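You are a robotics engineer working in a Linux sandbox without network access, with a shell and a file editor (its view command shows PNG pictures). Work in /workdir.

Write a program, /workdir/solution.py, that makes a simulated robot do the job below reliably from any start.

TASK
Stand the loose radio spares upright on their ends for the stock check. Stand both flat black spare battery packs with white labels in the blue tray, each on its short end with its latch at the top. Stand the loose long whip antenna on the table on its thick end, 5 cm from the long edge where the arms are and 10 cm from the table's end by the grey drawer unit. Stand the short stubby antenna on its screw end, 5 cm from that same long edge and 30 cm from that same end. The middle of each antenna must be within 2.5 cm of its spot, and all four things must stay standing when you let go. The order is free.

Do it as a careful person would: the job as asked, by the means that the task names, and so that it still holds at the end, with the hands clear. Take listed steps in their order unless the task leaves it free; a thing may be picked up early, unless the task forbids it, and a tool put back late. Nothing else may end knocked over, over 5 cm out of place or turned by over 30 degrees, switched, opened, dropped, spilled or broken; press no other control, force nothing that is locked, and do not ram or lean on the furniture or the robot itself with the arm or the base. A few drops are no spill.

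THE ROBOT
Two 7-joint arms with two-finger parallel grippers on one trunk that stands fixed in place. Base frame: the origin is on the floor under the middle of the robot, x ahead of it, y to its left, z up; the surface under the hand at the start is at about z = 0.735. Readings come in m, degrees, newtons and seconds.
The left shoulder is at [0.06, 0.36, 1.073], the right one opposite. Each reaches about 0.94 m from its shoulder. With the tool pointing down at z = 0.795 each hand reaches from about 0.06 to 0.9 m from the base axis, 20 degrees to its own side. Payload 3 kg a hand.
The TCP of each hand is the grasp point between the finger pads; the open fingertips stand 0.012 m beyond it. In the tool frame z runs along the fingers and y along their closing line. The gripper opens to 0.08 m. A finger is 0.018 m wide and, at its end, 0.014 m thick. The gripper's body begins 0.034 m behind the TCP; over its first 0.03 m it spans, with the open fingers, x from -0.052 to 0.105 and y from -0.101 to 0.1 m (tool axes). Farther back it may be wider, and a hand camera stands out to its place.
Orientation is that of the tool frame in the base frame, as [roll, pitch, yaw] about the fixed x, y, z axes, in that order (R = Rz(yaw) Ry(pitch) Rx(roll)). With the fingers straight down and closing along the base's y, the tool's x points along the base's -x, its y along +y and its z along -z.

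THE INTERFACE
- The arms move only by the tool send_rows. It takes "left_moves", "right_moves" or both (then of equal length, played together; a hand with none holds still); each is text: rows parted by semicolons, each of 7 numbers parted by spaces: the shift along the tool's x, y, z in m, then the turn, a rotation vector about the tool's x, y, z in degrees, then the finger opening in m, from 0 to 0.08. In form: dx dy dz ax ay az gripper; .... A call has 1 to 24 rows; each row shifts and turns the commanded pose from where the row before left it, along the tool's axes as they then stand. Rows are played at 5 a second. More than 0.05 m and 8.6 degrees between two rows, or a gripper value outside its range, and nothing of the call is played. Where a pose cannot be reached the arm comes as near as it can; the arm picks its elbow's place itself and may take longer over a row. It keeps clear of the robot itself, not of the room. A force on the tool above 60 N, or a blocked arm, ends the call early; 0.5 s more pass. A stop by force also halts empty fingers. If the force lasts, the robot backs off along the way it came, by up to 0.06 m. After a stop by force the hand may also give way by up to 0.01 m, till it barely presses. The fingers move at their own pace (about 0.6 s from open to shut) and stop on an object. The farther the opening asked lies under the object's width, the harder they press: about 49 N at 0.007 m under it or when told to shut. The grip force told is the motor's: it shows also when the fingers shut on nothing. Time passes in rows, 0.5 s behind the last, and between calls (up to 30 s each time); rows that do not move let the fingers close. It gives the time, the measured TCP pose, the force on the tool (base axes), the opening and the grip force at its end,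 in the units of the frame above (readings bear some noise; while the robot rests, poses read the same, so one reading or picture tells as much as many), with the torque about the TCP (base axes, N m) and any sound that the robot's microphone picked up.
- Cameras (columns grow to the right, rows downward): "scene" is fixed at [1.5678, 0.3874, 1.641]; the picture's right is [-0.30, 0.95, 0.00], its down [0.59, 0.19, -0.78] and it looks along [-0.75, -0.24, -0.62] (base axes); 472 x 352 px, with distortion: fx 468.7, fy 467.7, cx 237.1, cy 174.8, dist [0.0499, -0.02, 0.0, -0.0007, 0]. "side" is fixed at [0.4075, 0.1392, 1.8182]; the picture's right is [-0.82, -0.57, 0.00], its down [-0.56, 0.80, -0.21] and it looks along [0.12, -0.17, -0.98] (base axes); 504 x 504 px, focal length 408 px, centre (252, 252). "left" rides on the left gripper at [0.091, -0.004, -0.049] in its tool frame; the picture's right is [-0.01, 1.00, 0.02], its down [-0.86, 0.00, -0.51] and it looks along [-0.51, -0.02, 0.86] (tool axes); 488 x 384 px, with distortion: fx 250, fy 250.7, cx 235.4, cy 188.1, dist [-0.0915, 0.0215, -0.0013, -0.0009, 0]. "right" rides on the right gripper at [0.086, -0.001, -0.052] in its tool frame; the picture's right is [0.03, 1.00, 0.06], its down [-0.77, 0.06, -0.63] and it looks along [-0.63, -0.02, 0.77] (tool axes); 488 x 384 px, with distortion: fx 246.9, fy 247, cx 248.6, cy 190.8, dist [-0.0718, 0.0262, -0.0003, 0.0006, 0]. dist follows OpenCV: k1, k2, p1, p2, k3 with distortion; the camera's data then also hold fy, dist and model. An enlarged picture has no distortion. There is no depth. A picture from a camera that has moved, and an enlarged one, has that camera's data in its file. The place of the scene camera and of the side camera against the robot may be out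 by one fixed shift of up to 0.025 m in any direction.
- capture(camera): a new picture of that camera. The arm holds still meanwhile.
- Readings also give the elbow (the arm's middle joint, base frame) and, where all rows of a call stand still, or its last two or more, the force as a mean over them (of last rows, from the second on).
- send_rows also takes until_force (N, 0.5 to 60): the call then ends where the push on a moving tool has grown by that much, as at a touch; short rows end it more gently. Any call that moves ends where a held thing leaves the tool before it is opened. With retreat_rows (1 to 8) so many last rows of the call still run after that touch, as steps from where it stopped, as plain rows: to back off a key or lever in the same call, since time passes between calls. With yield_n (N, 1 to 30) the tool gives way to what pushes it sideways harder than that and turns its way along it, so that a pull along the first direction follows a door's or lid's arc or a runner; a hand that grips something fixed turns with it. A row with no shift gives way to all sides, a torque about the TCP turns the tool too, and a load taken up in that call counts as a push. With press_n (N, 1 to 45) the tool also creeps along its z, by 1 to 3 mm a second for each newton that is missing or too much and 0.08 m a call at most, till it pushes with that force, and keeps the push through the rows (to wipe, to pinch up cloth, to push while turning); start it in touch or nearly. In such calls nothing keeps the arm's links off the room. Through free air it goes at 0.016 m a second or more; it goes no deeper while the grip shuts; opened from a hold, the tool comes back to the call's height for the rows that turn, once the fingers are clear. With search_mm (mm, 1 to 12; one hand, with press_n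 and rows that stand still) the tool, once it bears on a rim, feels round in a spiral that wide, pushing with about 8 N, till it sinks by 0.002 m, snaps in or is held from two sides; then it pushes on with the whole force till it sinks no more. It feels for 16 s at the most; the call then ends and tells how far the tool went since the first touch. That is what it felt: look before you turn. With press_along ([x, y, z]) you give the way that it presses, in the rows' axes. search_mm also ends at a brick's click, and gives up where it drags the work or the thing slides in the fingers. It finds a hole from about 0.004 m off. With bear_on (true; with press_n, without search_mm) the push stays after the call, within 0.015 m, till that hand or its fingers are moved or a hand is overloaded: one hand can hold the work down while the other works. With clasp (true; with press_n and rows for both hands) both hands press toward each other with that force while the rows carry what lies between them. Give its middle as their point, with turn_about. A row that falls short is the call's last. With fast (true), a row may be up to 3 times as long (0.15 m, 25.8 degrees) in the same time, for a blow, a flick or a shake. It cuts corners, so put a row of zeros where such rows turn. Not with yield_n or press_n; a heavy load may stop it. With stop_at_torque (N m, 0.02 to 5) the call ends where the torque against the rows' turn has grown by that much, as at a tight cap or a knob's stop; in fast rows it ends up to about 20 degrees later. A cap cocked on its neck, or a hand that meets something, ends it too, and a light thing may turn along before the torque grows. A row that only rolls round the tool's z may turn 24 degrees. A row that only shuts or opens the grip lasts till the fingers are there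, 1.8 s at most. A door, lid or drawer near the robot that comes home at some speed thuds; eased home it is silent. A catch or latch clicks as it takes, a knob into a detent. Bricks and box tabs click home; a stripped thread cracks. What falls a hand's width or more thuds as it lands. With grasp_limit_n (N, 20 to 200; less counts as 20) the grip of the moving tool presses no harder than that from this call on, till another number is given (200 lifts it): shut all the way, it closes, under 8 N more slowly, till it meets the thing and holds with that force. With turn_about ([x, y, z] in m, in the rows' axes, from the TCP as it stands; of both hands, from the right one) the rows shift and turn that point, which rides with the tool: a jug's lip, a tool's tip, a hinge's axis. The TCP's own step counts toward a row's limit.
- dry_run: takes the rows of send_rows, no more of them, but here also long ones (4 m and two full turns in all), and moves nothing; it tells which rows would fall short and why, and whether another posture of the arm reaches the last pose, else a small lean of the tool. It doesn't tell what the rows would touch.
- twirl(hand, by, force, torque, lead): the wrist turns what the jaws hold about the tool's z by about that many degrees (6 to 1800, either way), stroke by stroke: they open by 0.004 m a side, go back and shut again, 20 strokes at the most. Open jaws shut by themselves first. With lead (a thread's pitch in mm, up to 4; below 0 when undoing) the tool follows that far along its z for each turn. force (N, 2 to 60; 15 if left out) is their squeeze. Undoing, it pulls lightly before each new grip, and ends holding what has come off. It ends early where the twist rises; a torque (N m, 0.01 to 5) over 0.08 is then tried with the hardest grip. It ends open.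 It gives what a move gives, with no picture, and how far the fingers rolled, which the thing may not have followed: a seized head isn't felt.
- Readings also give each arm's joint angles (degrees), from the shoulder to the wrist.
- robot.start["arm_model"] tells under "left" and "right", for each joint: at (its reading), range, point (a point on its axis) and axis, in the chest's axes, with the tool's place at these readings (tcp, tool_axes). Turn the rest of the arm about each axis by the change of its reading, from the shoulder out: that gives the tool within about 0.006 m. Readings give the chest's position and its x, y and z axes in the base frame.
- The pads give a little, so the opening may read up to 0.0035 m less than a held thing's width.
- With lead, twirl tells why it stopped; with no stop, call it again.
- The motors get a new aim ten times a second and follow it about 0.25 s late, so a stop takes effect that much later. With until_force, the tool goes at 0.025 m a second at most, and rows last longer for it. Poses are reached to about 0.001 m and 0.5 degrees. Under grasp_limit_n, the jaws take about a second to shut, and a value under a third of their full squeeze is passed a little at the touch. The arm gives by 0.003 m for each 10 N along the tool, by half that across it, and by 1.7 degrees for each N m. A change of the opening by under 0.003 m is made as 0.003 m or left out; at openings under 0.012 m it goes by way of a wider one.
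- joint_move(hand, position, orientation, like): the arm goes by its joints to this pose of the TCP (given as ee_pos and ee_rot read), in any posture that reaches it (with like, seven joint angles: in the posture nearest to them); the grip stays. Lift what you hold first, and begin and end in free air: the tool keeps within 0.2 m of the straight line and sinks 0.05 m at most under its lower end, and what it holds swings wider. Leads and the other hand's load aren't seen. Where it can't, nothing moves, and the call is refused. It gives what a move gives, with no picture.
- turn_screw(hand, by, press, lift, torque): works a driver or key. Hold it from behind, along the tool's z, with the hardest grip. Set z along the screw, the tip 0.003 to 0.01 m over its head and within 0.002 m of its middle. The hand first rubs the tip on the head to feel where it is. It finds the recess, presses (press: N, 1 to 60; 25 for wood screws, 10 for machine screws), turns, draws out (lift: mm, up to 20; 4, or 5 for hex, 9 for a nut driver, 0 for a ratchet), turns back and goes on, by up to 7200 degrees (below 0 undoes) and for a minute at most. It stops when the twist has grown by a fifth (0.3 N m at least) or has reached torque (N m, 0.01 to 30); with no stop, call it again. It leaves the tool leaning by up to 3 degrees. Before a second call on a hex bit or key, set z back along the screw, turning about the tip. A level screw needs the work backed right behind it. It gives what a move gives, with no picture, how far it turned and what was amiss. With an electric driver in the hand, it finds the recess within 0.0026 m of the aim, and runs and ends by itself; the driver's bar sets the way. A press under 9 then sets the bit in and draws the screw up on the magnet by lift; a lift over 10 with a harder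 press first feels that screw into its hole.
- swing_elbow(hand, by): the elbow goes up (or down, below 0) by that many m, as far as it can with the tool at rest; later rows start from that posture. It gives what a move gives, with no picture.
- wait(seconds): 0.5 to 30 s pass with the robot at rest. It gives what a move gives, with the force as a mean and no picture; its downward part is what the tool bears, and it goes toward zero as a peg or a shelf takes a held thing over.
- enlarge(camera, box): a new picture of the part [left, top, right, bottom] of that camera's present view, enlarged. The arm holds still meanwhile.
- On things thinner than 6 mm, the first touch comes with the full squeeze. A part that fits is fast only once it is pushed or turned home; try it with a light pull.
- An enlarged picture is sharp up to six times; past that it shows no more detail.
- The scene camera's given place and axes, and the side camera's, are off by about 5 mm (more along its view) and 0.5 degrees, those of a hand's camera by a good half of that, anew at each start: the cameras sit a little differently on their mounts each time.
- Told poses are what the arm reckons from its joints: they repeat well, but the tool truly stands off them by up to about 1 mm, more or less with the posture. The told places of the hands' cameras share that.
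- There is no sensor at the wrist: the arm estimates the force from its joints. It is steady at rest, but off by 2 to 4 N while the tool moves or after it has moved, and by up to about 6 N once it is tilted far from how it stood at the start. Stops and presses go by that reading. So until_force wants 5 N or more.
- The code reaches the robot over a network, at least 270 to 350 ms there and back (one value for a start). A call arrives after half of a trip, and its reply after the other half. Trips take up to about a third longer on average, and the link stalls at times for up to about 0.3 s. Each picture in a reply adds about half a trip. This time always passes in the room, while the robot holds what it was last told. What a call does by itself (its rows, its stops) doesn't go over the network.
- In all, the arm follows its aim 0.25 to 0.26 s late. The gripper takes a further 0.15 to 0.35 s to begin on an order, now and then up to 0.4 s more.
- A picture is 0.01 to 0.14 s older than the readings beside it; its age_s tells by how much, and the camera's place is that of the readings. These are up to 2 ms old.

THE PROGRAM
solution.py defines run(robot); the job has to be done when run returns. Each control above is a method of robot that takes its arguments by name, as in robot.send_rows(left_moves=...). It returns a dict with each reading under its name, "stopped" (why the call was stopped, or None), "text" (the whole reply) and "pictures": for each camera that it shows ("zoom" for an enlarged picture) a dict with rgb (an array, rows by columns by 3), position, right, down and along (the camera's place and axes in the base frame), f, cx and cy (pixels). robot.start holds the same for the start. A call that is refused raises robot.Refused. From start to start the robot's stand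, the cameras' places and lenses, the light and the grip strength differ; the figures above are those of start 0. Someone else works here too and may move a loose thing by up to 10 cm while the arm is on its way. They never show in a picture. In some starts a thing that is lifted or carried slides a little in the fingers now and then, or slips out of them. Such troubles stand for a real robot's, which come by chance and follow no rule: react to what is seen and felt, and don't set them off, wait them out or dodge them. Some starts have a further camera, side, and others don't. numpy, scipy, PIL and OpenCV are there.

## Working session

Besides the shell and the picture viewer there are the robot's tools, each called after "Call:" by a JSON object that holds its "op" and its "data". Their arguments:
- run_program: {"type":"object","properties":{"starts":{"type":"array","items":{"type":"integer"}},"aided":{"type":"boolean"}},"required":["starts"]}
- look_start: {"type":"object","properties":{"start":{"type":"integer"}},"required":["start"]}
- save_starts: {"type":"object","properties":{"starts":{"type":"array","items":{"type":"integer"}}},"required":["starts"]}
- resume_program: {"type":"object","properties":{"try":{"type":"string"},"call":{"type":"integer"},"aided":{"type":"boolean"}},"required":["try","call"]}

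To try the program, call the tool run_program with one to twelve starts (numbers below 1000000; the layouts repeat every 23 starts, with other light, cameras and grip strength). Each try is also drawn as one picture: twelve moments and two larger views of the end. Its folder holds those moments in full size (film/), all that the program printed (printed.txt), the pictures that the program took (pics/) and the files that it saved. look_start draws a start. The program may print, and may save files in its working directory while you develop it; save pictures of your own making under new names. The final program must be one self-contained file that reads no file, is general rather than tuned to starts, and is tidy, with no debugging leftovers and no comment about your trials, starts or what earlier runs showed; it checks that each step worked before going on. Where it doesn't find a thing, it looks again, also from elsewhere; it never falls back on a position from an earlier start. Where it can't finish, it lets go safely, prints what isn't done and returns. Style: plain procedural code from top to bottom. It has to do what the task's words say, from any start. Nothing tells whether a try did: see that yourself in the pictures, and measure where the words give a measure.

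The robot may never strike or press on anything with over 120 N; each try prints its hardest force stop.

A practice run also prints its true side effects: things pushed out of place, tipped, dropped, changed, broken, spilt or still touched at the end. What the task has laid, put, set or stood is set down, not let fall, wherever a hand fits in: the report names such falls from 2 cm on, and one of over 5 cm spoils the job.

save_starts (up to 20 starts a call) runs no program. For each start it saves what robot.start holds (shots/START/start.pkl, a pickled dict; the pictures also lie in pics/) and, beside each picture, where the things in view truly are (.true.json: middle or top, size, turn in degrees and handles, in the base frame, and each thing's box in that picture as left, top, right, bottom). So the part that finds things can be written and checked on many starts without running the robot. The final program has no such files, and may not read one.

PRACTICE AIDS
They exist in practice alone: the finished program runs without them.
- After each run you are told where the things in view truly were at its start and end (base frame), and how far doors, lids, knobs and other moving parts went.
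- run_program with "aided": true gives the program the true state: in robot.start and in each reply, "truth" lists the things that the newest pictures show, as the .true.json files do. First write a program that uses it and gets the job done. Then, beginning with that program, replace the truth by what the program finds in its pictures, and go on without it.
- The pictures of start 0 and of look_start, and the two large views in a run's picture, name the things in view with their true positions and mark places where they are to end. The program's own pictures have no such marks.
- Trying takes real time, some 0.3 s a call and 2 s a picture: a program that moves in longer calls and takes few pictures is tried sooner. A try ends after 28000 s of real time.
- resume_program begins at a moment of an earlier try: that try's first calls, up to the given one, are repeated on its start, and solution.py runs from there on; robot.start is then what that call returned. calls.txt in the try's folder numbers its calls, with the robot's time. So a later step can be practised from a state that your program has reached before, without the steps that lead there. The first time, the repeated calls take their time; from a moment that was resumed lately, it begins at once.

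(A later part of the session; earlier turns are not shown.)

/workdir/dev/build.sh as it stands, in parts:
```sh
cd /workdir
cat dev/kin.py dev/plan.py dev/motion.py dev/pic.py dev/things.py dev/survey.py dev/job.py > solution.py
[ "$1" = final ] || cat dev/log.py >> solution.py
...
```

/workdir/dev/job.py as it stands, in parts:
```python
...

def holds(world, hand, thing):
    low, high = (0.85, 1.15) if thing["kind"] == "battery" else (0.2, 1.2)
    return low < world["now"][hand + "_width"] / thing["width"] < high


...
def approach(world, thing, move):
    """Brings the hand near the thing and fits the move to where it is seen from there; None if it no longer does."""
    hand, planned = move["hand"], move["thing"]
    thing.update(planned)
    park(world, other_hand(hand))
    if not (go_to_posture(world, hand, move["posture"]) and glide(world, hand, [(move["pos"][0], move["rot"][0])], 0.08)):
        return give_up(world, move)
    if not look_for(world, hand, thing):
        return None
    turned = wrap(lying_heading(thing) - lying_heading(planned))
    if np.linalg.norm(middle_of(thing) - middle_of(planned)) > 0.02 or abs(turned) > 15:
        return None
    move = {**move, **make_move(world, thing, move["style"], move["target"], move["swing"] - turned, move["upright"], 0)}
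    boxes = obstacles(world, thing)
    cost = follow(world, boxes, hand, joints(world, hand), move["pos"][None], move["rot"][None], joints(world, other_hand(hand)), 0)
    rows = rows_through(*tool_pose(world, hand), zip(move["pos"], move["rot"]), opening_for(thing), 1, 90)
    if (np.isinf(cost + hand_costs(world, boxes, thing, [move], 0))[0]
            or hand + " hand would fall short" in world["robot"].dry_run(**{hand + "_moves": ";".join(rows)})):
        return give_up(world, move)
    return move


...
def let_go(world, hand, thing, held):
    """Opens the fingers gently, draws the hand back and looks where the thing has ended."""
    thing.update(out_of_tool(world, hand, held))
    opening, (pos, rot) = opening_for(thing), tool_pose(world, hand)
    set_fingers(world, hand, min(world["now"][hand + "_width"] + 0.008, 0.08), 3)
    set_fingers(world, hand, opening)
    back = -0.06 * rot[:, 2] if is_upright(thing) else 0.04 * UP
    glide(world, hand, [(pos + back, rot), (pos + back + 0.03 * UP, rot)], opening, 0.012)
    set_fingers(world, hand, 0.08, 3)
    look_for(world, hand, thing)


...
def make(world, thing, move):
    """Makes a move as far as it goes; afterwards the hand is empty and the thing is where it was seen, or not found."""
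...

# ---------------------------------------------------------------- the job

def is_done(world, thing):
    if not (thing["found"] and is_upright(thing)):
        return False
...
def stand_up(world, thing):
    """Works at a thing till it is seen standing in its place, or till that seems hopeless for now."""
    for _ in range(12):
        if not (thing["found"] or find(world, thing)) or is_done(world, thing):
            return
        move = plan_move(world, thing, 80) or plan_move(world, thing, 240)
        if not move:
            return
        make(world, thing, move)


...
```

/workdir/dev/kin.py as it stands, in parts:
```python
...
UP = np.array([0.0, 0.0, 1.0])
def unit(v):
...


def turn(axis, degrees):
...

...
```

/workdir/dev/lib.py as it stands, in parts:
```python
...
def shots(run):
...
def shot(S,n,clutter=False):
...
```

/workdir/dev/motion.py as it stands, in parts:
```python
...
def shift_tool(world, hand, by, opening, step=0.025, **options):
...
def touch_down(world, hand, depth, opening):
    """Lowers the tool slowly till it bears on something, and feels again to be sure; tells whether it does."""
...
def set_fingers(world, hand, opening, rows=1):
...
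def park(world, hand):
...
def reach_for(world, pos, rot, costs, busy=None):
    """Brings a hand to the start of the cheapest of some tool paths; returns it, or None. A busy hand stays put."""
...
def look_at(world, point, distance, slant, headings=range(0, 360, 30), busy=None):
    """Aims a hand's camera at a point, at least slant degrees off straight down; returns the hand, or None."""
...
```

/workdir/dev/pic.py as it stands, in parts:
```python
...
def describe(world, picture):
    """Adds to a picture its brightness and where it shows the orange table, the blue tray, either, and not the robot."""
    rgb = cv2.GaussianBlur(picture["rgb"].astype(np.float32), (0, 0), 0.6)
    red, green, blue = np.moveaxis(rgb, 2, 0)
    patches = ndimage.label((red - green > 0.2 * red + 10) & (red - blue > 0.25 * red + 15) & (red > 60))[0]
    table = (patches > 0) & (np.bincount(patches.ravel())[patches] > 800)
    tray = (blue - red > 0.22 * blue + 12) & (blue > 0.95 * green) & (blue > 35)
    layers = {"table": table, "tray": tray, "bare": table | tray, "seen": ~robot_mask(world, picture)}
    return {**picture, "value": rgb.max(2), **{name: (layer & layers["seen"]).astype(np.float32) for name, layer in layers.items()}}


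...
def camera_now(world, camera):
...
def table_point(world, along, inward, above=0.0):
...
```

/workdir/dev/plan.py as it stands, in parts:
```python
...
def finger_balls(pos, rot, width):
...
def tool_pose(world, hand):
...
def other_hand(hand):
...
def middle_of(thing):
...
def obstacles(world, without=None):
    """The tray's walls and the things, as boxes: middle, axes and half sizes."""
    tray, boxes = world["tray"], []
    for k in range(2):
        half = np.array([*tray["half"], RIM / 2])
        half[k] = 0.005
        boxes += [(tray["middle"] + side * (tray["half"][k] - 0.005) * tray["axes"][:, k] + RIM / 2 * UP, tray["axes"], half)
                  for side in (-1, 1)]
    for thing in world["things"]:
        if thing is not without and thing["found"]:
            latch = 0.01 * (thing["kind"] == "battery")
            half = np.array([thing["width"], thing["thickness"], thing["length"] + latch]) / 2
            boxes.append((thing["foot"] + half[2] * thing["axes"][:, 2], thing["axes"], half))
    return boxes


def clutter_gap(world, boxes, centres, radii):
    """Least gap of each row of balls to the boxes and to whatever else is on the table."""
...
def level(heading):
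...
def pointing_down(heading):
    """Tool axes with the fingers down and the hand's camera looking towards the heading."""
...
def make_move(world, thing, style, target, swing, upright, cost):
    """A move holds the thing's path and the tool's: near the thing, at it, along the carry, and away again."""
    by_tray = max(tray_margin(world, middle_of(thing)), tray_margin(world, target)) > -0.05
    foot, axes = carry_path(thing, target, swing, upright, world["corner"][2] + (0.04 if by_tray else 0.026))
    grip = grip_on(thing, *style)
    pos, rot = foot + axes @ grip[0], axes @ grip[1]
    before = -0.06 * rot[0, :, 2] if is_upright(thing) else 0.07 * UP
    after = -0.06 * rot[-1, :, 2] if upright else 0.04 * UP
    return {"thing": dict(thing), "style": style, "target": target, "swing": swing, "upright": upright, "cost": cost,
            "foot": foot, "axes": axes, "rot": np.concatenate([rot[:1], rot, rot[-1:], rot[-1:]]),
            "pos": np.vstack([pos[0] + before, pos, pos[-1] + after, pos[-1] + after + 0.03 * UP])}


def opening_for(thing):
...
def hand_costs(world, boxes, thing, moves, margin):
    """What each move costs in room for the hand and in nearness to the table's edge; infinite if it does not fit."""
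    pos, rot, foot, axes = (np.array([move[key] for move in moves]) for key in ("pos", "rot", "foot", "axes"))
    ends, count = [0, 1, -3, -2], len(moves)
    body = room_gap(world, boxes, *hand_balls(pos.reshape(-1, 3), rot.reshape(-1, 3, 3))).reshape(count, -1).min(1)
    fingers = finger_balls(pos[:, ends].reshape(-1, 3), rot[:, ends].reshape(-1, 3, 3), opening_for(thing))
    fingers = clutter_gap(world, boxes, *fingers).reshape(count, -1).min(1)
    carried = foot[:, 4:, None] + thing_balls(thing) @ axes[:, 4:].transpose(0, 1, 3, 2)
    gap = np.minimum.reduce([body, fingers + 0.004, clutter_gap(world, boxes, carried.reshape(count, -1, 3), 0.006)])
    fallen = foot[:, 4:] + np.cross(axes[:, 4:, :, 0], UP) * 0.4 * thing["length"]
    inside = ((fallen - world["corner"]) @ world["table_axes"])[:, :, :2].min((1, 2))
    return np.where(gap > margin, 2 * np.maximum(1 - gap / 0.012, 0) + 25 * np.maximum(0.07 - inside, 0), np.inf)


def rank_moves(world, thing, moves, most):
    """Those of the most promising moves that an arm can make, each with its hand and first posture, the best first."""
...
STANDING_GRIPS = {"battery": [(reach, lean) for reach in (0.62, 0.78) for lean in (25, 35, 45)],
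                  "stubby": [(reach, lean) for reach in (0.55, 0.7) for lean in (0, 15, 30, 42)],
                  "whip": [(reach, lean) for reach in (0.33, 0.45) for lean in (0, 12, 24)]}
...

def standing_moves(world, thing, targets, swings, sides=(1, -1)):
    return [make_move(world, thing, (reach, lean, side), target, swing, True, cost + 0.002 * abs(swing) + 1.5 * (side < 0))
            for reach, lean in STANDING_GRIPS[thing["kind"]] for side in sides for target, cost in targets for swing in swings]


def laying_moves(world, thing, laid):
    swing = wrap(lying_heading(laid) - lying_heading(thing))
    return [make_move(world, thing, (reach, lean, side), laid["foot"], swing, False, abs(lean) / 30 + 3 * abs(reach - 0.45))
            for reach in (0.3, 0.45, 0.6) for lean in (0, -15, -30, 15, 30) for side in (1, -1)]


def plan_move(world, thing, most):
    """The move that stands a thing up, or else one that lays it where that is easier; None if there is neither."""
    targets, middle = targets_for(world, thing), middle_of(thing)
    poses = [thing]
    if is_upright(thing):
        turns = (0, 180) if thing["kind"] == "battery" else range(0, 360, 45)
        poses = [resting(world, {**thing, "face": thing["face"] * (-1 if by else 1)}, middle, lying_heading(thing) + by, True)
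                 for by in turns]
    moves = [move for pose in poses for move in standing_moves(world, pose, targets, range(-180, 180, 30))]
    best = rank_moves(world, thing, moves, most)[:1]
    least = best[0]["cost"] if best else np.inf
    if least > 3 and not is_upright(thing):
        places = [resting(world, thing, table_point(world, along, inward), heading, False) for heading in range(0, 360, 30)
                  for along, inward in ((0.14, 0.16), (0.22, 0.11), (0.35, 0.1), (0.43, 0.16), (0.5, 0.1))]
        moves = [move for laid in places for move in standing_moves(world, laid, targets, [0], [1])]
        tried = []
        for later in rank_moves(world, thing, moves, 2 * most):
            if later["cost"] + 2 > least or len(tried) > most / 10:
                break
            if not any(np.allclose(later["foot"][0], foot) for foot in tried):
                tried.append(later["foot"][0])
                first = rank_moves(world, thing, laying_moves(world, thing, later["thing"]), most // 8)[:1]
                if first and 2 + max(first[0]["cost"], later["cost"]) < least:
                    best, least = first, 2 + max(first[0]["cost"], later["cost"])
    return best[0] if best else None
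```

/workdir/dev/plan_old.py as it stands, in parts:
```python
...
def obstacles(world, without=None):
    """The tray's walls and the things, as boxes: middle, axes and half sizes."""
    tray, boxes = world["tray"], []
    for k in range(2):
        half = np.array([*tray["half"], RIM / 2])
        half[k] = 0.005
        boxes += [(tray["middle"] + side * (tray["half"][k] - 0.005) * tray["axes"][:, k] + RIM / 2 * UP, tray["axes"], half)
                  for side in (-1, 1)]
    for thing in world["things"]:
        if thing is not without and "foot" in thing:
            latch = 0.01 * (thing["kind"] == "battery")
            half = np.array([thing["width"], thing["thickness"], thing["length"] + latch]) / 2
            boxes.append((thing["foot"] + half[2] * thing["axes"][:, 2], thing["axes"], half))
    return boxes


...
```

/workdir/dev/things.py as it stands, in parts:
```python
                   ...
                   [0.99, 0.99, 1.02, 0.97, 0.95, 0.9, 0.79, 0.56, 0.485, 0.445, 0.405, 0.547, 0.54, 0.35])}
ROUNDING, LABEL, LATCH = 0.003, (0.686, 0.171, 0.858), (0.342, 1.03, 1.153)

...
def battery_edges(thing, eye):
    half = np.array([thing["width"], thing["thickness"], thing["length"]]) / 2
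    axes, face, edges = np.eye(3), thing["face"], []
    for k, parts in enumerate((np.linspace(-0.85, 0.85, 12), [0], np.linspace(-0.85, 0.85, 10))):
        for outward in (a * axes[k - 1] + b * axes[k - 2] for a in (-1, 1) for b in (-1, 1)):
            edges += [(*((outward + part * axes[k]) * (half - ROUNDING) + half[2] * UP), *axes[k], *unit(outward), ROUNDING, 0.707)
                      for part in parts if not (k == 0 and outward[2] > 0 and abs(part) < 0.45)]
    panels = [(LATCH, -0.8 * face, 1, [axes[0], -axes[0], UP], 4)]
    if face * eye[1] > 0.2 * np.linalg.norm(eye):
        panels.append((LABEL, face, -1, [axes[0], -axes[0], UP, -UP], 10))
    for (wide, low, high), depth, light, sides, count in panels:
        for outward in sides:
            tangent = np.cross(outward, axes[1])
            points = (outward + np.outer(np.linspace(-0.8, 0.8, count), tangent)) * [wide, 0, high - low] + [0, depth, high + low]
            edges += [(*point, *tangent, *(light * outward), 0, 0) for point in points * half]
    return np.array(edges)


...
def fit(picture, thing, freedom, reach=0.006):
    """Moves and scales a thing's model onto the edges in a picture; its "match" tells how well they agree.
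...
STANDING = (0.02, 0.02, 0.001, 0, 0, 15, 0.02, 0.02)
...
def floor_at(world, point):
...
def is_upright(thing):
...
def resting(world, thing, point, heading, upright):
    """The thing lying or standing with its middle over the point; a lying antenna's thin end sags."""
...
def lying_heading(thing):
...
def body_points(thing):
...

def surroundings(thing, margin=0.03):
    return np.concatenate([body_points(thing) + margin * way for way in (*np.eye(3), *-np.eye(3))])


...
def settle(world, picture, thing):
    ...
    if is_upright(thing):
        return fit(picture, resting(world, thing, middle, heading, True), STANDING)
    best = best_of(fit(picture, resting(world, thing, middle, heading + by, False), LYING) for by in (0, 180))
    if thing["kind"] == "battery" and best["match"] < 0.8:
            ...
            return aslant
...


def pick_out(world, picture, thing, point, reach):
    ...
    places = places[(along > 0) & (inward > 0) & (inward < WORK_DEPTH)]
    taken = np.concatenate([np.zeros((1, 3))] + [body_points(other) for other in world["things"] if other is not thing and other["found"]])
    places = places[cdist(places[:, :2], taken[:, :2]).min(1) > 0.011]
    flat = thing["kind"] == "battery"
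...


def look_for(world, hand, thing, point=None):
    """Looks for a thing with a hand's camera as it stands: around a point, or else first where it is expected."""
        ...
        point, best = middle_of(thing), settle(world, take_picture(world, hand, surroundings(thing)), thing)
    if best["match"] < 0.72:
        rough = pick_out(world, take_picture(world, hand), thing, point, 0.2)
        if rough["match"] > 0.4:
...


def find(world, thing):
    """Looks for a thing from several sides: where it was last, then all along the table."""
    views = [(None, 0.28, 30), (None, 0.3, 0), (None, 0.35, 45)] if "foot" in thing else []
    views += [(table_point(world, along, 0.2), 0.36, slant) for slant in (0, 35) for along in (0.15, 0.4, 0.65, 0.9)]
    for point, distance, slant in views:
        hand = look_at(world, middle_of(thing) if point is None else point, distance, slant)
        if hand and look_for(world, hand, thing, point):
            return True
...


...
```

```bash
cd /workdir && python3 - <<'E'
s=open('dev/plan.py').read()
s=s.replace('if thing is not without and thing["found"]:','if thing is not without and "foot" in thing:')
s=s.replace("pos[-1] + after + 0.03 * UP])}","pos[-1] + after + 0.05 * UP])}")
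s=s.replace('''    return np.where(gap > margin, 2 * np.maximum(1 - gap / 0.012, 0) + 25 * np.maximum(0.07 - inside, 0), np.inf)
''','''    apart = cdist(carried.reshape(-1, 3)[:, :2], taken_places(world, thing)).reshape(count, -1).min(1)
    cost = 2 * np.maximum(1 - gap / 0.012, 0) + 25 * np.maximum(0.07 - inside, 0) + 40 * np.maximum(0.04 - apart, 0)
    return np.where(gap > margin, cost, np.inf)
''').replace('''"""What each move costs in room for the hand and in nearness to the table's edge; infinite if it does not fit."""''','''"""Each move's cost for a tight fit and for passing near the edge or other things; infinite if it does not fit."""''')
a=s.index('def standing_moves');b=s.index('def laying_moves')
s=s[:a]+'''def standing_moves(world, poses, targets, count):
    """A sample of the moves that stand a thing on one of the targets from one of the poses."""
    choices = (poses, STANDING_GRIPS[poses[0]["kind"]], (1, -1), targets, range(-180, 181, 30))
    shape = [len(choice) for choice in choices]
    picks = np.unravel_index(world["random"].permutation(np.prod(shape))[:count], shape)
    return [make_move(world, pose, (reach, lean, side), target, swing, True,
                      cost + 0.004 * abs(swing) + (1.5 if side < 0 else (45 - lean) / 30))
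            for pose, (reach, lean), side, (target, cost), swing in zip(*([c[k] for k in ks] for c, ks in zip(choices, picks)))]


'''+s[b:]
s=s.replace('''    moves = [move for pose in poses for move in standing_moves(world, pose, targets, range(-180, 180, 30))]
    best = rank_moves(world, thing, moves, most)[:1]
''','''    best = rank_moves(world, thing, standing_moves(world, poses, targets, 25 * most), most)[:1]
''').replace('''        moves = [move for laid in places for move in standing_moves(world, laid, targets, [0], [1])]
        tried = []
        for later in rank_moves(world, thing, moves, 2 * most):''','''        tried = []
        for later in rank_moves(world, thing, standing_moves(world, places, targets, 25 * most), 2 * most):''')
open('dev/plan.py','w').write(s)

s=open('dev/pic.py').read()
s=s.replace('''"bare": table | tray,''','''"bare": lit | tray,''').replace('''    layers = {"table"''','''    lit = table & (red > 0.55 * red[table].sum() / max(table.sum(), 1))
    layers = {"table"''')
open('dev/pic.py','w').write(s)

s=open('dev/things.py').read()
s=s.replace("ROUNDING, LABEL, LATCH = 0.003, (0.686","ROUNDING, LABEL, LATCH = (0.002, 0.003, 0.005), (0.686")
s=s.replace('''            edges += [(*((outward + part * axes[k]) * (half - ROUNDING) + half[2] * UP), *axes[k], *unit(outward), ROUNDING, 0.707)
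''','''            core = outward * (half - ROUNDING[k]) + half[2] * UP
            edges += [(*(core + part * half * axes[k]), *axes[k], *unit(outward), ROUNDING[k], 0.707)
''').replace("np.linspace(-0.85, 0.85, 12), [0], np.linspace(-0.85, 0.85, 10)","np.linspace(-0.8, 0.8, 12), [0], np.linspace(-0.8, 0.8, 10)")
s=s.replace('''def surroundings(''','''def taken_places(world, thing):
    """Level places that the other things take up, and the robot's own."""
    others = [body_points(other) for other in world["things"] if other is not thing and other["found"]]
    return np.vstack([np.zeros(3), *others])[:, :2]


def surroundings(''')
s=s.replace('''    taken = np.concatenate([np.zeros((1, 3))] + [body_points(other) for other in world["things"] if other is not thing and other["found"]])
''','''    taken = taken_places(world, thing)
''').replace("taken[:, :2])","taken)")
s=s.replace('''        return fit(picture, resting(world, thing, middle, heading, True), STANDING)
''','''        best = fit(picture, resting(world, thing, middle, heading, True), STANDING)
        return {**best, "match": best["match"] * (abs(best["foot"][2] - floor_at(world, middle)) < 0.008)}
''')
s=s.replace('''    if best["match"] < 0.72:
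''','''    if best["match"] < 0.7 and camera_now(world, hand)["along"][2] < -0.5:
''')
s=s.replace('''    views = [(None, 0.28, 30), (None, 0.3, 0), (None, 0.35, 45)] if "foot" in thing else []
    views += [(table_point(world, along, 0.2), 0.36, slant) for slant in (0, 35) for along in (0.15, 0.4, 0.65, 0.9)]
    for point, distance, slant in views:
        hand = look_at(world, middle_of(thing) if point is None else point, distance, slant)
''','''    views = [(table_point(world, along, 0.2), 0.36, slant) for slant in (0, 35) for along in (0.15, 0.4, 0.65, 0.9)]
    if "foot" in thing:
        facing = lying_heading(thing) + np.array([-50, -25, 0, 25, 50, 130, 155, 180, 205, 230])
        views = [(None, 0.3, 35, facing), (None, 0.3, 0), *views, (None, 0.36, 50)]
    for point, *how in views:
        hand = look_at(world, middle_of(thing) if point is None else point, *how)
''')
open('dev/things.py','w').write(s)

s=open('dev/job.py').read()
s=s.replace('''def holds(world, hand, thing):
''','''def holds(world, hand, thing):
    if world["now"][hand + "_grasp_force"] < 10:
        set_fingers(world, hand, 0, 2)
''')
s=s.replace('''    opening, (pos, rot) = opening_for(thing), tool_pose(world, hand)
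''','''    park(world, other_hand(hand))
    opening, (pos, rot) = opening_for(thing), tool_pose(world, hand)
''').replace("pos + back + 0.03 * UP","pos + back + 0.05 * UP")
s=s.replace('''

# ---------------------------------------------------------------- the job
''','''

def slide_clear(world, thing):
    """Slides a lying thing that is hemmed in towards more room with a fingertip's push on top; tells whether it tried."""
    boxes, middle = obstacles(world, thing), middle_of(thing)
    shifts = np.array([far * level(heading) for heading in range(0, 360, 15) for far in (0.025, 0.045, 0.07)])
    points = body_points(thing) + np.linspace(0, 1, 6)[:, None, None, None] * shifts[:, None]
    gaps = clutter_gap(world, boxes, points.reshape(-1, 1, 3), 0).reshape(points.shape[:3])
    crowding = (np.maximum(1 - gaps / 0.06, 0) ** 4).mean(2)
    inside = ((middle + shifts - world["corner"]) @ world["table_axes"])[:, :2].min(1) > 0.06
    gain = (crowding[0] - crowding[-1] - 0.1 * np.linalg.norm(shifts, axis=1)) * inside * (np.diff(crowding, axis=0).max(0) < 0.005)
    if is_upright(thing) or gain.max() <= 0:
        return False
    shift, top = shifts[gain.argmax()], middle + (thing["thickness"] / 2 + 0.012) * UP
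    rot = np.array([[pointing_down(lying_heading(thing) + by) @ turn([0, 1, 0], lean)] * 3
                    for by in range(0, 360, 30) for lean in (0, -15, 15)])
    pos = np.tile([top + 0.08 * UP, top, top + shift], (len(rot), 1, 1))
    room = clutter_gap(world, boxes, *finger_balls(pos[:, 1], rot[:, 1], 0))
    hand = reach_for(world, pos, rot, 30 * (1 + rot[:, 0, 2, 2]) + 500 * np.maximum(0.005 - room, 0))
    if not hand:
        return False
    if look_for(world, hand, thing) and np.linalg.norm(middle_of(thing) - middle) < 0.015:
        set_fingers(world, hand, 0)
        shift_tool(world, hand, (middle_of(thing) - middle) * [1, 1, 0] - 0.055 * UP, 0, 0.005, until_force=8)
        if touch_down(world, hand, 0.032, 0):
            shift_tool(world, hand, shift, 0, 0.004, press_n=7)
        shift_tool(world, hand, 0.08 * UP, 0, 0.015)
        set_fingers(world, hand, 0.08)
        thing["foot"] = thing["foot"] + shift
        look_for(world, hand, thing)
    return True


# ---------------------------------------------------------------- the job
''')
s=s.replace('''        move = plan_move(world, thing, 80) or plan_move(world, thing, 240)
        if not move:
            return
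        make(world, thing, move)
''','''        move = plan_move(world, thing, 100) or plan_move(world, thing, 300)
        if move:
            make(world, thing, move)
        elif not slide_clear(world, thing):
            return
''')
open('dev/job.py','w').write(s)
E
sed -i "s/'nudge'/'slide_clear'/" dev/log.py dev/brief.py
cat > dev/t_np.py <<'E'
exec(open('dev/lib.py').read())
for run,n,k in (('011*t18',40,2),('011*t12',13,2),('011*t0',8,0)):
    S=shots(run);w,p=shot(S,n,True);th=w['things'][k]
    for _ in range(3):
        t0=time.time();m=plan_move(w,th,100);print(run,m and (m['hand'],m['style'],round(m['swing']),m['upright'],round(float(m['cost']),2),(m['target']-w['corner'])@w['table_axes']),'%.1fs'%(time.time()-t0))
        if not m or m['upright']: break
        th.update(foot=m['foot'][-1],axes=m['axes'][-1])
E
python3 dev/t_np.py; sh dev/build.sh; grep -B1 -A1 "NO ROUTE" runs/011_start18/log.txt | cut -c1-170; grep -A1 "left the tool" runs/011_start22/log.txt | cut -c1-130 | head -5
```

```text
011*t18 ('right', (0.45, -30, -1), -144, False, 2.96, array([0.247, 0.148, 0.008])) 1.8s
011*t18 ('right', (0.55, 15, -1), -60, True, 5.23, array([0.3 , 0.05, 0.  ])) 1.8s
011*t12 None 1.7s
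011*t0 ('left', (0.3, -15, 1), -131, False, 2.4, array([0.457, 0.184, 0.007])) 3.2s
011*t0 ('left', (0.62, 25, 1), 120, True, 3.4, array([0.788, 0.061, 0.003])) 3.8s
1350 solution.py
 341.9 =make -> None
 349.5 NO ROUTE left [63.2, 42.4, 23.3, 115.6, -50.5, 117.7, -8.0] [-27.  13. -11. 104. -13.  84. -35.]
 364.2 =look_at . 0.4 0 -> left
 133.2   .stop left [0.406 0.117 0.056] [-0.4, -3.2, 0.0] w 0.0103 None  row 12 (left hand): the held thing left the tool; the com
 133.2   let_go left (battery [0.218 0.11  0.007] h106 t90.0 f1 m0.77 ) (held grip[0.001 0.009 0.045] lean25.1 yaw-0.4)
--
 225.3   .stop left [0.218 0.109 0.039] [0.1, -0.1, -0.5] w 0.0506 None  row 6 (left hand): the held thing left the tool; the comm
 225.3   =give_up <left (0.45, 0, 1) sw105 up0 c0.0 to[0.185 0.119 0.007]> -> None
```

```bash
cd /workdir && wc -l dev/*.py solution.py && cat dev/kin.py dev/plan.py
```

```text
    14 dev/an1.py
    39 dev/brief.py
    17 dev/collect.py
    22 dev/fake.py
    17 dev/geo.py
   259 dev/job.py
    59 dev/kin.py
    39 dev/lib.py
    65 dev/log.py
    15 dev/mont.py
   147 dev/motion.py
   125 dev/motion_old.py
    12 dev/ortho_side.py
    81 dev/phys.py
   162 dev/pic.py
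   177 dev/pic_old.py
     8 dev/pics.py
   320 dev/plan.py
   262 dev/plan_old.py
    10 dev/snaps.py
    12 dev/snaps2.py
    96 dev/survey.py
    25 dev/t_cal.py
    12 dev/t_corner.py
    20 dev/t_corner2.py
    22 dev/t_edge.py
    10 dev/t_false.py
    11 dev/t_fit.py
    28 dev/t_held.py
    28 dev/t_model.py
     7 dev/t_np.py
    19 dev/t_plan.py
    19 dev/t_survey.py
   242 dev/things.py
    11 dev/tile.py
  1350 solution.py
  3762 total
import numpy as np
import cv2
from scipy import ndimage
from scipy.optimize import least_squares
from scipy.sparse.csgraph import dijkstra
from scipy.spatial.distance import cdist
from scipy.spatial.transform import Rotation

HANDS = ("left", "right")
UP = np.array([0.0, 0.0, 1.0])


def unit(v):
    v = np.asarray(v, float)
    return v / np.linalg.norm(v, axis=-1, keepdims=True)


def turn(axis, degrees):
    return Rotation.from_rotvec(unit(axis) * np.radians(degrees)).as_matrix()


def read_arm(start, hand):
    model = start["arm_model"][hand]
    chest, axes = np.array(start["chest position"]), np.array(start["chest axes"])
    axis = unit(np.array(model["axis"]) @ axes)
    low, high = np.radians(model["range"]).T
    return {"at": np.radians(model["at"]), "low": low, "high": high, "axis": axis,
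            "cross": np.array([np.cross(np.eye(3), a) for a in axis]),
            "point": np.array(model["point"]) @ axes + chest,
            "tcp": np.array(model["tcp"]) @ axes + chest,
            "tool": Rotation.from_matrix((np.array(model["tool_axes"]) @ axes).T).as_matrix()}


def forward(arm, q):
    """Tool places, tool axes, joint points and joint axes for rows of joint angles."""
    n = len(q)
    rot, shift = np.tile(np.eye(3), (n, 1, 1)), np.zeros((n, 3))
    points, axes = np.empty((n, 7, 3)), np.empty((n, 7, 3))
    for j in range(7):
        angle, k = (q[:, j] - arm["at"][j])[:, None, None], arm["cross"][j]
        points[:, j], axes[:, j] = rot @ arm["point"][j] + shift, rot @ arm["axis"][j]
        rot = rot @ (np.eye(3) + np.sin(angle) * k + (1 - np.cos(angle)) * (k @ k))
        shift = points[:, j] - rot @ arm["point"][j]
    return rot @ arm["tcp"] + shift, rot @ arm["tool"], points, axes


def inverse(arm, q, pos, rot, rounds):
    """The postures nearest to q that reach the poses, and which of them really do."""
    q = q.copy()
    for i in range(rounds + 1):
        p, r, points, axes = forward(arm, q)
        twist = Rotation.from_matrix(rot @ r.transpose(0, 2, 1)).as_rotvec()
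        error = np.concatenate([pos - p, 0.3 * twist], 1)
        if i == rounds:
            return q, np.linalg.norm(error, axis=1) < 0.001
        jac = np.concatenate([np.cross(axes, p[:, None] - points), 0.3 * axes], 2)
        step = (jac @ np.linalg.solve(jac.transpose(0, 2, 1) @ jac + 1e-4 * np.eye(6), error[..., None]))[..., 0]
        step /= np.maximum(1, np.abs(step).max(1, keepdims=True) / 0.5)
        q = np.clip(q + step, arm["low"], arm["high"])


# ---------------------------------------------------------------- clearance

CELL = 0.008
HAND_BALLS = np.array(
    [[x, y, -0.046, 0.014] for x in (-0.007, 0.007) for y in np.linspace(-0.09, 0.09, 9)]
    + [[0, y, -0.085, 0.031] for y in np.linspace(-0.076, 0.076, 5)]
    + [[-0.042, -0.007, -0.056, 0.016], [-0.042, 0.007, -0.056, 0.016], [-0.04, 0, -0.072, 0.02],
       [0.095, 0, -0.066, 0.028], [0.055, 0, -0.087, 0.018], [0, 0.06, -0.135, 0.042],
       [0, -0.075, -0.112, 0.026], [0, 0, -0.135, 0.05], [0, 0, -0.19, 0.05], [0, 0, -0.245, 0.055]])


def hand_balls(pos, rot):
    return pos[:, None] + HAND_BALLS[:, :3] @ rot.transpose(0, 2, 1), HAND_BALLS[:, 3]


def finger_balls(pos, rot, width):
    local = np.array([[0, s * (width / 2 + y), z] for s in (-1, 1) for y, z in ((0.006, 0.002), (0.017, -0.022))])
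    return pos[:, None] + local @ rot.transpose(0, 2, 1), np.array([0.009, 0.012] * 2)


def link_balls(points, axes):
    """Balls that cover the upper arm (the first five), the forearm and the wrist."""
    shoulder, upper, elbow, wrist, side = points[:, 1], points[:, 2], points[:, 3], points[:, 4], axes[:, 5]
    back = axes[:, 4] * np.sum((elbow - wrist) * axes[:, 4], 1, keepdims=True)
    balls = [(0.55 * shoulder + 0.45 * upper, 0.075), (0.2 * shoulder + 0.8 * upper, 0.07),
             (elbow + 0.055 * axes[:, 3], 0.075), (elbow - 0.055 * axes[:, 3], 0.075), (wrist + 0.85 * back, 0.065),
             (wrist + 0.62 * back, 0.065), (wrist + 0.42 * back + 0.04 * side, 0.055),
             (wrist + 0.2 * back + 0.08 * side, 0.05), (wrist + 0.07 * side, 0.065), (wrist, 0.062)]
    return np.stack([c for c, _ in balls], 1), np.array([r for _, r in balls])


def thing_balls(thing):
    """Balls that cover a thing, in its own axes: origin at its foot, z to its top, x across."""
    along = np.linspace(0.007, thing["length"] - 0.007, int(thing["length"] / 0.014) + 1)
    if thing["kind"] != "battery":
        return np.array([[0, 0, z] for z in along])
    across = np.linspace(-1, 1, 4) * (thing["width"] / 2 - 0.007)
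    return np.array([[x, 0, z] for x in across for z in along] + [[0, 0, thing["length"] + 0.003]])


def joints(world, hand):
    return np.radians([world["now"][hand + "_joint angles"]])


def tool_pose(world, hand):
    now = world["now"]
    return np.array(now[hand + "_ee_pos"]), Rotation.from_euler("xyz", now[hand + "_ee_rot"], degrees=True).as_matrix()


def other_hand(hand):
    return HANDS[1 - HANDS.index(hand)]


def arm_balls(world, hand, q):
    pos, rot, points, axes = forward(world["arms"][hand], q)
    links, body = link_balls(points, axes), hand_balls(pos, rot)
    return np.concatenate([links[0], body[0]], 1), np.concatenate([links[1], body[1]])


GRID_LOW, GRID_HIGH = np.array([-0.12, -0.12, 0.008]), np.array([1.3, 0.8, 0.45])


def middle_of(thing):
    return thing["foot"] + thing["axes"][:, 2] * thing["length"] / 2


def obstacles(world, without=None):
    """The tray's walls and the things, as boxes: middle, axes and half sizes."""
    tray, boxes = world["tray"], []
    for k in range(2):
        half = np.array([*tray["half"], RIM / 2])
        half[k] = 0.005
        boxes += [(tray["middle"] + side * (tray["half"][k] - 0.005) * tray["axes"][:, k] + RIM / 2 * UP, tray["axes"], half)
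                  for side in (-1, 1)]
    for thing in world["things"]:
        if thing is not without and "foot" in thing:
            latch = 0.01 * (thing["kind"] == "battery")
            half = np.array([thing["width"], thing["thickness"], thing["length"] + latch]) / 2
            boxes.append((thing["foot"] + half[2] * thing["axes"][:, 2], thing["axes"], half))
    return boxes


def clutter_gap(world, boxes, centres, radii):
    """Least gap of each row of balls to the boxes and to whatever else is on the table."""
    cells = ((centres - world["corner"]) @ world["table_axes"] - GRID_LOW) / CELL
    inside = np.clip(cells, 0, np.array(world["clutter"].shape) - 1)
    gap = ndimage.map_coordinates(world["clutter"], inside.reshape(-1, 3).T, order=1).reshape(centres.shape[:2])
    gap = np.hypot(gap, np.linalg.norm(cells - inside, axis=2) * CELL) - CELL / 2
    for middle, axes, half in boxes:
        gap = np.minimum(gap, np.linalg.norm(np.maximum(np.abs((centres - middle) @ axes) - half, 0), axis=2))
    return (gap - radii).min(1)


def room_gap(world, boxes, centres, radii):
    """Least gap of each row of balls to the table, to what is on it, to the robot's stand and to the room behind."""
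    local = (centres - world["corner"]) @ world["table_axes"]
    table = np.linalg.norm(np.maximum(local * [-1, -1, 1], 0), axis=2)
    x, y, z = np.moveaxis(centres, 2, 0)
    stand = np.linalg.norm(np.maximum([x - 0.17, np.abs(y) - 0.51, z - 0.75], 0), axis=0)
    return np.minimum((np.minimum.reduce([table, stand, x + 0.22]) - radii).min(1), clutter_gap(world, boxes, centres, radii))


def column_gap(arm, centres, radii):
    away = centres - arm["point"][1]
    column = np.linalg.norm(np.maximum(away, [-9, -9, 0]), axis=2) - 0.095
    return (np.minimum(column, np.linalg.norm(away, axis=2) - 0.14) - radii).min(1)


def posture_gap(world, boxes, hand, q, other_q):
    """Least gap of an arm and its hand's body to everything else; the links get extra room."""
    centres, radii = arm_balls(world, hand, q)
    radii = radii + 0.012 * (np.arange(len(radii)) < 10)
    others, other_radii = arm_balls(world, other_hand(hand), other_q)
    big, other_big = radii > 0.025, other_radii > 0.025
    apart = cdist(centres[:, big].reshape(-1, 3), others[0, other_big]) - other_radii[other_big]
    return np.minimum.reduce([
        room_gap(world, boxes, centres, radii),
        column_gap(world["arms"][hand], centres[:, 6:], radii[6:]),
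        column_gap(world["arms"][other_hand(hand)], centres, radii),
        (apart.min(1).reshape(len(q), -1) - radii[big]).min(1) - 0.04])


def joint_room(arm, q):
    """Degrees left to the nearest joint limit, a straight elbow and a folded wrist included."""
    low = np.maximum(arm["low"], np.radians([-360, -360, -360, 33, -360, -15, -360]))
    return np.degrees(np.minimum(q - low, arm["high"] - q).min(1))


# ---------------------------------------------------------------- planning

def level(heading):
    return np.array([np.cos(np.radians(heading)), np.sin(np.radians(heading)), 0.0])


def heading_of(v):
    return np.degrees(np.arctan2(v[1], v[0]))


def wrap(degrees):
    return (degrees + 180) % 360 - 180


def pointing_down(heading):
    """Tool axes with the fingers down and the hand's camera looking towards the heading."""
    return np.stack([-level(heading), level(heading + 90), -UP], 1)


def lying_axes(heading):
    return np.stack([level(heading + 90), UP, level(heading)], 1)


def rest_posture(arm):
    side = np.sign(arm["point"][1][1])
    pos = arm["point"][1] + [0.36, 0.17 * side, 0.12]
    return inverse(arm, np.radians([[0, -25, 0, 135, 0, 70, 0]]), pos, pointing_down(25 * side), 30)[0]


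def postures(arm, pos, rot, count):
    """Several postures for each pose; returns them with the index of the pose that each reaches."""
    spread = np.radians([50, 25, 50, 15, 60, 35, 90])
    seeds = np.radians([0, 15, 0, 115, 0, 60, -45]) + spread * np.random.default_rng(0).uniform(-1.5, 1.5, (count, 7))
    index = np.repeat(np.arange(len(pos)), count)
    q, reached = inverse(arm, np.tile(seeds, (len(pos), 1)), pos[index], rot[index], 18)
    return q[reached], index[reached]


def follow(world, boxes, hand, q, pos, rot, other_q, margin=1):
    """Plays tool paths from the postures q; gives a cost for each, infinite where it is not safe."""
    arm = world["arms"][hand]
    cost, alive = np.full(len(q), np.inf), np.arange(len(q))
    room, gap, jump = np.full(len(q), 30.0), np.full(len(q), 0.025), np.zeros(len(q))
    for k in range(pos.shape[1]):
        if not len(alive):
            return cost
        after, reached = inverse(arm, q, pos[alive, k], rot[alive, k], 4)
        room = np.minimum(room, joint_room(arm, after))
        gap = np.minimum(gap, posture_gap(world, boxes, hand, after, other_q))
        jump = np.maximum(jump, np.degrees(np.abs(after - q).max(1)))
        keep = reached & (room > 1 + 3 * margin) & (gap > 0.004 * margin) & (jump < 35)
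        alive, q, room, gap, jump = alive[keep], after[keep], room[keep], gap[keep], jump[keep]
    cost[alive] = 3 * (1 - room / 30) ** 2 + 3 * (1 - gap / 0.025) ** 2 + (jump / 25) ** 2
    return cost


def grip_on(thing, reach, lean, side):
    """The tool's place and axes in the axes of a lying thing, leaning towards the thing's top."""
    s, c = np.sin(np.radians(lean)), np.cos(np.radians(lean))
    fingers, closing = np.array([0, -c, -s]), np.array([side, 0.0, 0])
    height = 0.012 * c + 0.009 * abs(s) + 0.0005 - thing["thickness"] / 2
    return np.array([0, height, reach * thing["length"]]), np.stack([np.cross(closing, fingers), closing, fingers], 1)


def carry_path(thing, target, swing, upright, height):
    """Poses of a thing that is lifted, swung about the vertical, raised on its foot if asked and lowered."""
    t = np.linspace(0, 1, 15)
    gone = np.minimum(t / 0.7, 1) if upright else t
    raised = 90 * np.maximum(np.clip((t - 0.35) / 0.65, 0, 1) * upright, is_upright(thing))
    flat = Rotation.from_euler("z", gone[:, None] * swing, degrees=True).as_matrix() @ lying_axes(lying_heading(thing))
    to_pivot = flat[:, :, 2] * 0.4 * thing["length"] * (not is_upright(thing))
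    foot = np.outer(1 - gone, thing["foot"] + to_pivot[0]) + np.outer(gone, target + to_pivot[-1]) - to_pivot
    foot[:, 2] = height + 0.008 * np.cos(np.radians(raised))
    axes = flat @ Rotation.from_euler("x", -raised[:, None], degrees=True).as_matrix()
    return np.vstack([thing["foot"], foot, target]), np.concatenate([thing["axes"][None], axes, axes[-1:]])


def make_move(world, thing, style, target, swing, upright, cost):
    """A move holds the thing's path and the tool's: near the thing, at it, along the carry, and away again."""
    by_tray = max(tray_margin(world, middle_of(thing)), tray_margin(world, target)) > -0.05
    foot, axes = carry_path(thing, target, swing, upright, world["corner"][2] + (0.04 if by_tray else 0.026))
    grip = grip_on(thing, *style)
    pos, rot = foot + axes @ grip[0], axes @ grip[1]
    before = -0.06 * rot[0, :, 2] if is_upright(thing) else 0.07 * UP
    after = -0.06 * rot[-1, :, 2] if upright else 0.04 * UP
    return {"thing": dict(thing), "style": style, "target": target, "swing": swing, "upright": upright, "cost": cost,
            "foot": foot, "axes": axes, "rot": np.concatenate([rot[:1], rot, rot[-1:], rot[-1:]]),
            "pos": np.vstack([pos[0] + before, pos, pos[-1] + after, pos[-1] + after + 0.05 * UP])}


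def opening_for(thing):
    return 0.08 if thing["kind"] == "battery" else 0.042


def hand_costs(world, boxes, thing, moves, margin):
    """Each move's cost for a tight fit and for passing near the edge or other things; infinite if it does not fit."""
    pos, rot, foot, axes = (np.array([move[key] for move in moves]) for key in ("pos", "rot", "foot", "axes"))
    ends, count = [0, 1, -3, -2], len(moves)
    body = room_gap(world, boxes, *hand_balls(pos.reshape(-1, 3), rot.reshape(-1, 3, 3))).reshape(count, -1).min(1)
    fingers = finger_balls(pos[:, ends].reshape(-1, 3), rot[:, ends].reshape(-1, 3, 3), opening_for(thing))
    fingers = clutter_gap(world, boxes, *fingers).reshape(count, -1).min(1)
    carried = foot[:, 4:, None] + thing_balls(thing) @ axes[:, 4:].transpose(0, 1, 3, 2)
    gap = np.minimum.reduce([body, fingers + 0.004, clutter_gap(world, boxes, carried.reshape(count, -1, 3), 0.006)])
    fallen = foot[:, 4:] + np.cross(axes[:, 4:, :, 0], UP) * 0.4 * thing["length"]
    inside = ((fallen - world["corner"]) @ world["table_axes"])[:, :, :2].min((1, 2))
    apart = cdist(carried.reshape(-1, 3)[:, :2], taken_places(world, thing)).reshape(count, -1).min(1)
    cost = 2 * np.maximum(1 - gap / 0.012, 0) + 25 * np.maximum(0.07 - inside, 0) + 40 * np.maximum(0.04 - apart, 0)
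    return np.where(gap > margin, cost, np.inf)


def rank_moves(world, thing, moves, most):
    """Those of the most promising moves that an arm can make, each with its hand and first posture, the best first."""
    boxes = obstacles(world, thing)
    costs = np.concatenate([hand_costs(world, boxes, thing, moves[k:k + 200], 0.004) for k in range(0, len(moves), 200)])
    costs += [move["cost"] for move in moves]
    chosen = [k for k in np.argsort(costs + 4 * world["random"].random(len(moves)))[:most] if np.isfinite(costs[k])]
    pos, rot = (np.array([moves[k][key] for k in chosen]) for key in ("pos", "rot"))
    ranked = []
    for hand in HANDS if chosen else ():
        q, index = postures(world["arms"][hand], pos[:, 0], rot[:, 0], 10)
        cost = follow(world, boxes, hand, q, pos[index], rot[index], world["rest"][other_hand(hand)])
        cost += costs[chosen][index] + 0.1 * np.sum((q - world["rest"][hand])[:, [0, 2, 4]] ** 2, 1)
        for posture, last_rot in world["failed"][hand]:
            cost += 3 * ((np.abs(q - posture).max(1) < 0.4) & (np.abs(rot[index, -1] - last_rot).max((1, 2)) < 0.3))
        ranked += [dict(moves[chosen[i]], hand=hand, posture=p, cost=c) for i, p, c in zip(index, q, cost) if np.isfinite(c)]
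    return sorted(ranked, key=lambda move: move["cost"])


STANDING_GRIPS = {"battery": [(reach, lean) for reach in (0.62, 0.78) for lean in (25, 35, 45)],
                  "stubby": [(reach, lean) for reach in (0.55, 0.7) for lean in (0, 15, 30, 42)],
                  "whip": [(reach, lean) for reach in (0.33, 0.45) for lean in (0, 12, 24)]}
SPOTS = {"whip": (0.1, 0.05), "stubby": (0.3, 0.05)}


def targets_for(world, thing):
    """Places where a thing may stand, each with a cost; the far half of the tray is filled first."""
    if thing["kind"] in SPOTS:
        return [(table_point(world, *SPOTS[thing["kind"]]), 0)]
    tray = world["tray"]
    places = [tray["middle"] + tray["axes"] @ [*(tray["half"] * [along, across]), 0.003]
              for along in (-0.55, -0.3, 0, 0.3, 0.55) for across in (-0.25, 0, 0.25)]
    taken = [middle_of(other) for other in world["things"]
             if other is not thing and other["found"] and tray_margin(world, middle_of(other)) > 0]
    along, inward = ((places - tray["middle"]) @ world["table_axes"]).T[:2]
    if taken:
        costs = 60 * np.maximum(0.11 - cdist(np.array(places)[:, :2], np.array(taken)[:, :2]).min(1), 0)
    else:
        costs = 20 * np.maximum(0.04 - along, 0)
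    return list(zip(places, costs + 20 * np.abs(inward - 0.005)))


def standing_moves(world, poses, targets, count):
    """A sample of the moves that stand a thing on one of the targets from one of the poses."""
    choices = (poses, STANDING_GRIPS[poses[0]["kind"]], (1, -1), targets, range(-180, 181, 30))
    shape = [len(choice) for choice in choices]
    picks = np.unravel_index(world["random"].permutation(np.prod(shape))[:count], shape)
    return [make_move(world, pose, (reach, lean, side), target, swing, True,
                      cost + 0.004 * abs(swing) + (1.5 if side < 0 else (45 - lean) / 30))
            for pose, (reach, lean), side, (target, cost), swing in zip(*([c[k] for k in ks] for c, ks in zip(choices, picks)))]


def laying_moves(world, thing, laid):
    swing = wrap(lying_heading(laid) - lying_heading(thing))
    return [make_move(world, thing, (reach, lean, side), laid["foot"], swing, False, abs(lean) / 30 + 3 * abs(reach - 0.45))
            for reach in (0.3, 0.45, 0.6) for lean in (0, -15, -30, 15, 30) for side in (1, -1)]


def plan_move(world, thing, most):
    """The move that stands a thing up, or else one that lays it where that is easier; None if there is neither."""
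    targets, middle = targets_for(world, thing), middle_of(thing)
    poses = [thing]
    if is_upright(thing):
        turns = (0, 180) if thing["kind"] == "battery" else range(0, 360, 45)
        poses = [resting(world, {**thing, "face": thing["face"] * (-1 if by else 1)}, middle, lying_heading(thing) + by, True)
                 for by in turns]
    best = rank_moves(world, thing, standing_moves(world, poses, targets, 25 * most), most)[:1]
    least = best[0]["cost"] if best else np.inf
    if least > 3 and not is_upright(thing):
        places = [resting(world, thing, table_point(world, along, inward), heading, False) for heading in range(0, 360, 30)
                  for along, inward in ((0.14, 0.16), (0.22, 0.11), (0.35, 0.1), (0.43, 0.16), (0.5, 0.1))]
        tried = []
        for later in rank_moves(world, thing, standing_moves(world, places, targets, 25 * most), 2 * most):
            if later["cost"] + 2 > least or len(tried) > most / 10:
                break
            if not any(np.allclose(later["foot"][0], foot) for foot in tried):
                tried.append(later["foot"][0])
                first = rank_moves(world, thing, laying_moves(world, thing, later["thing"]), most // 8)[:1]
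                if first and 2 + max(first[0]["cost"], later["cost"]) < least:
                    best, least = first, 2 + max(first[0]["cost"], later["cost"])
    return best[0] if best else None
```

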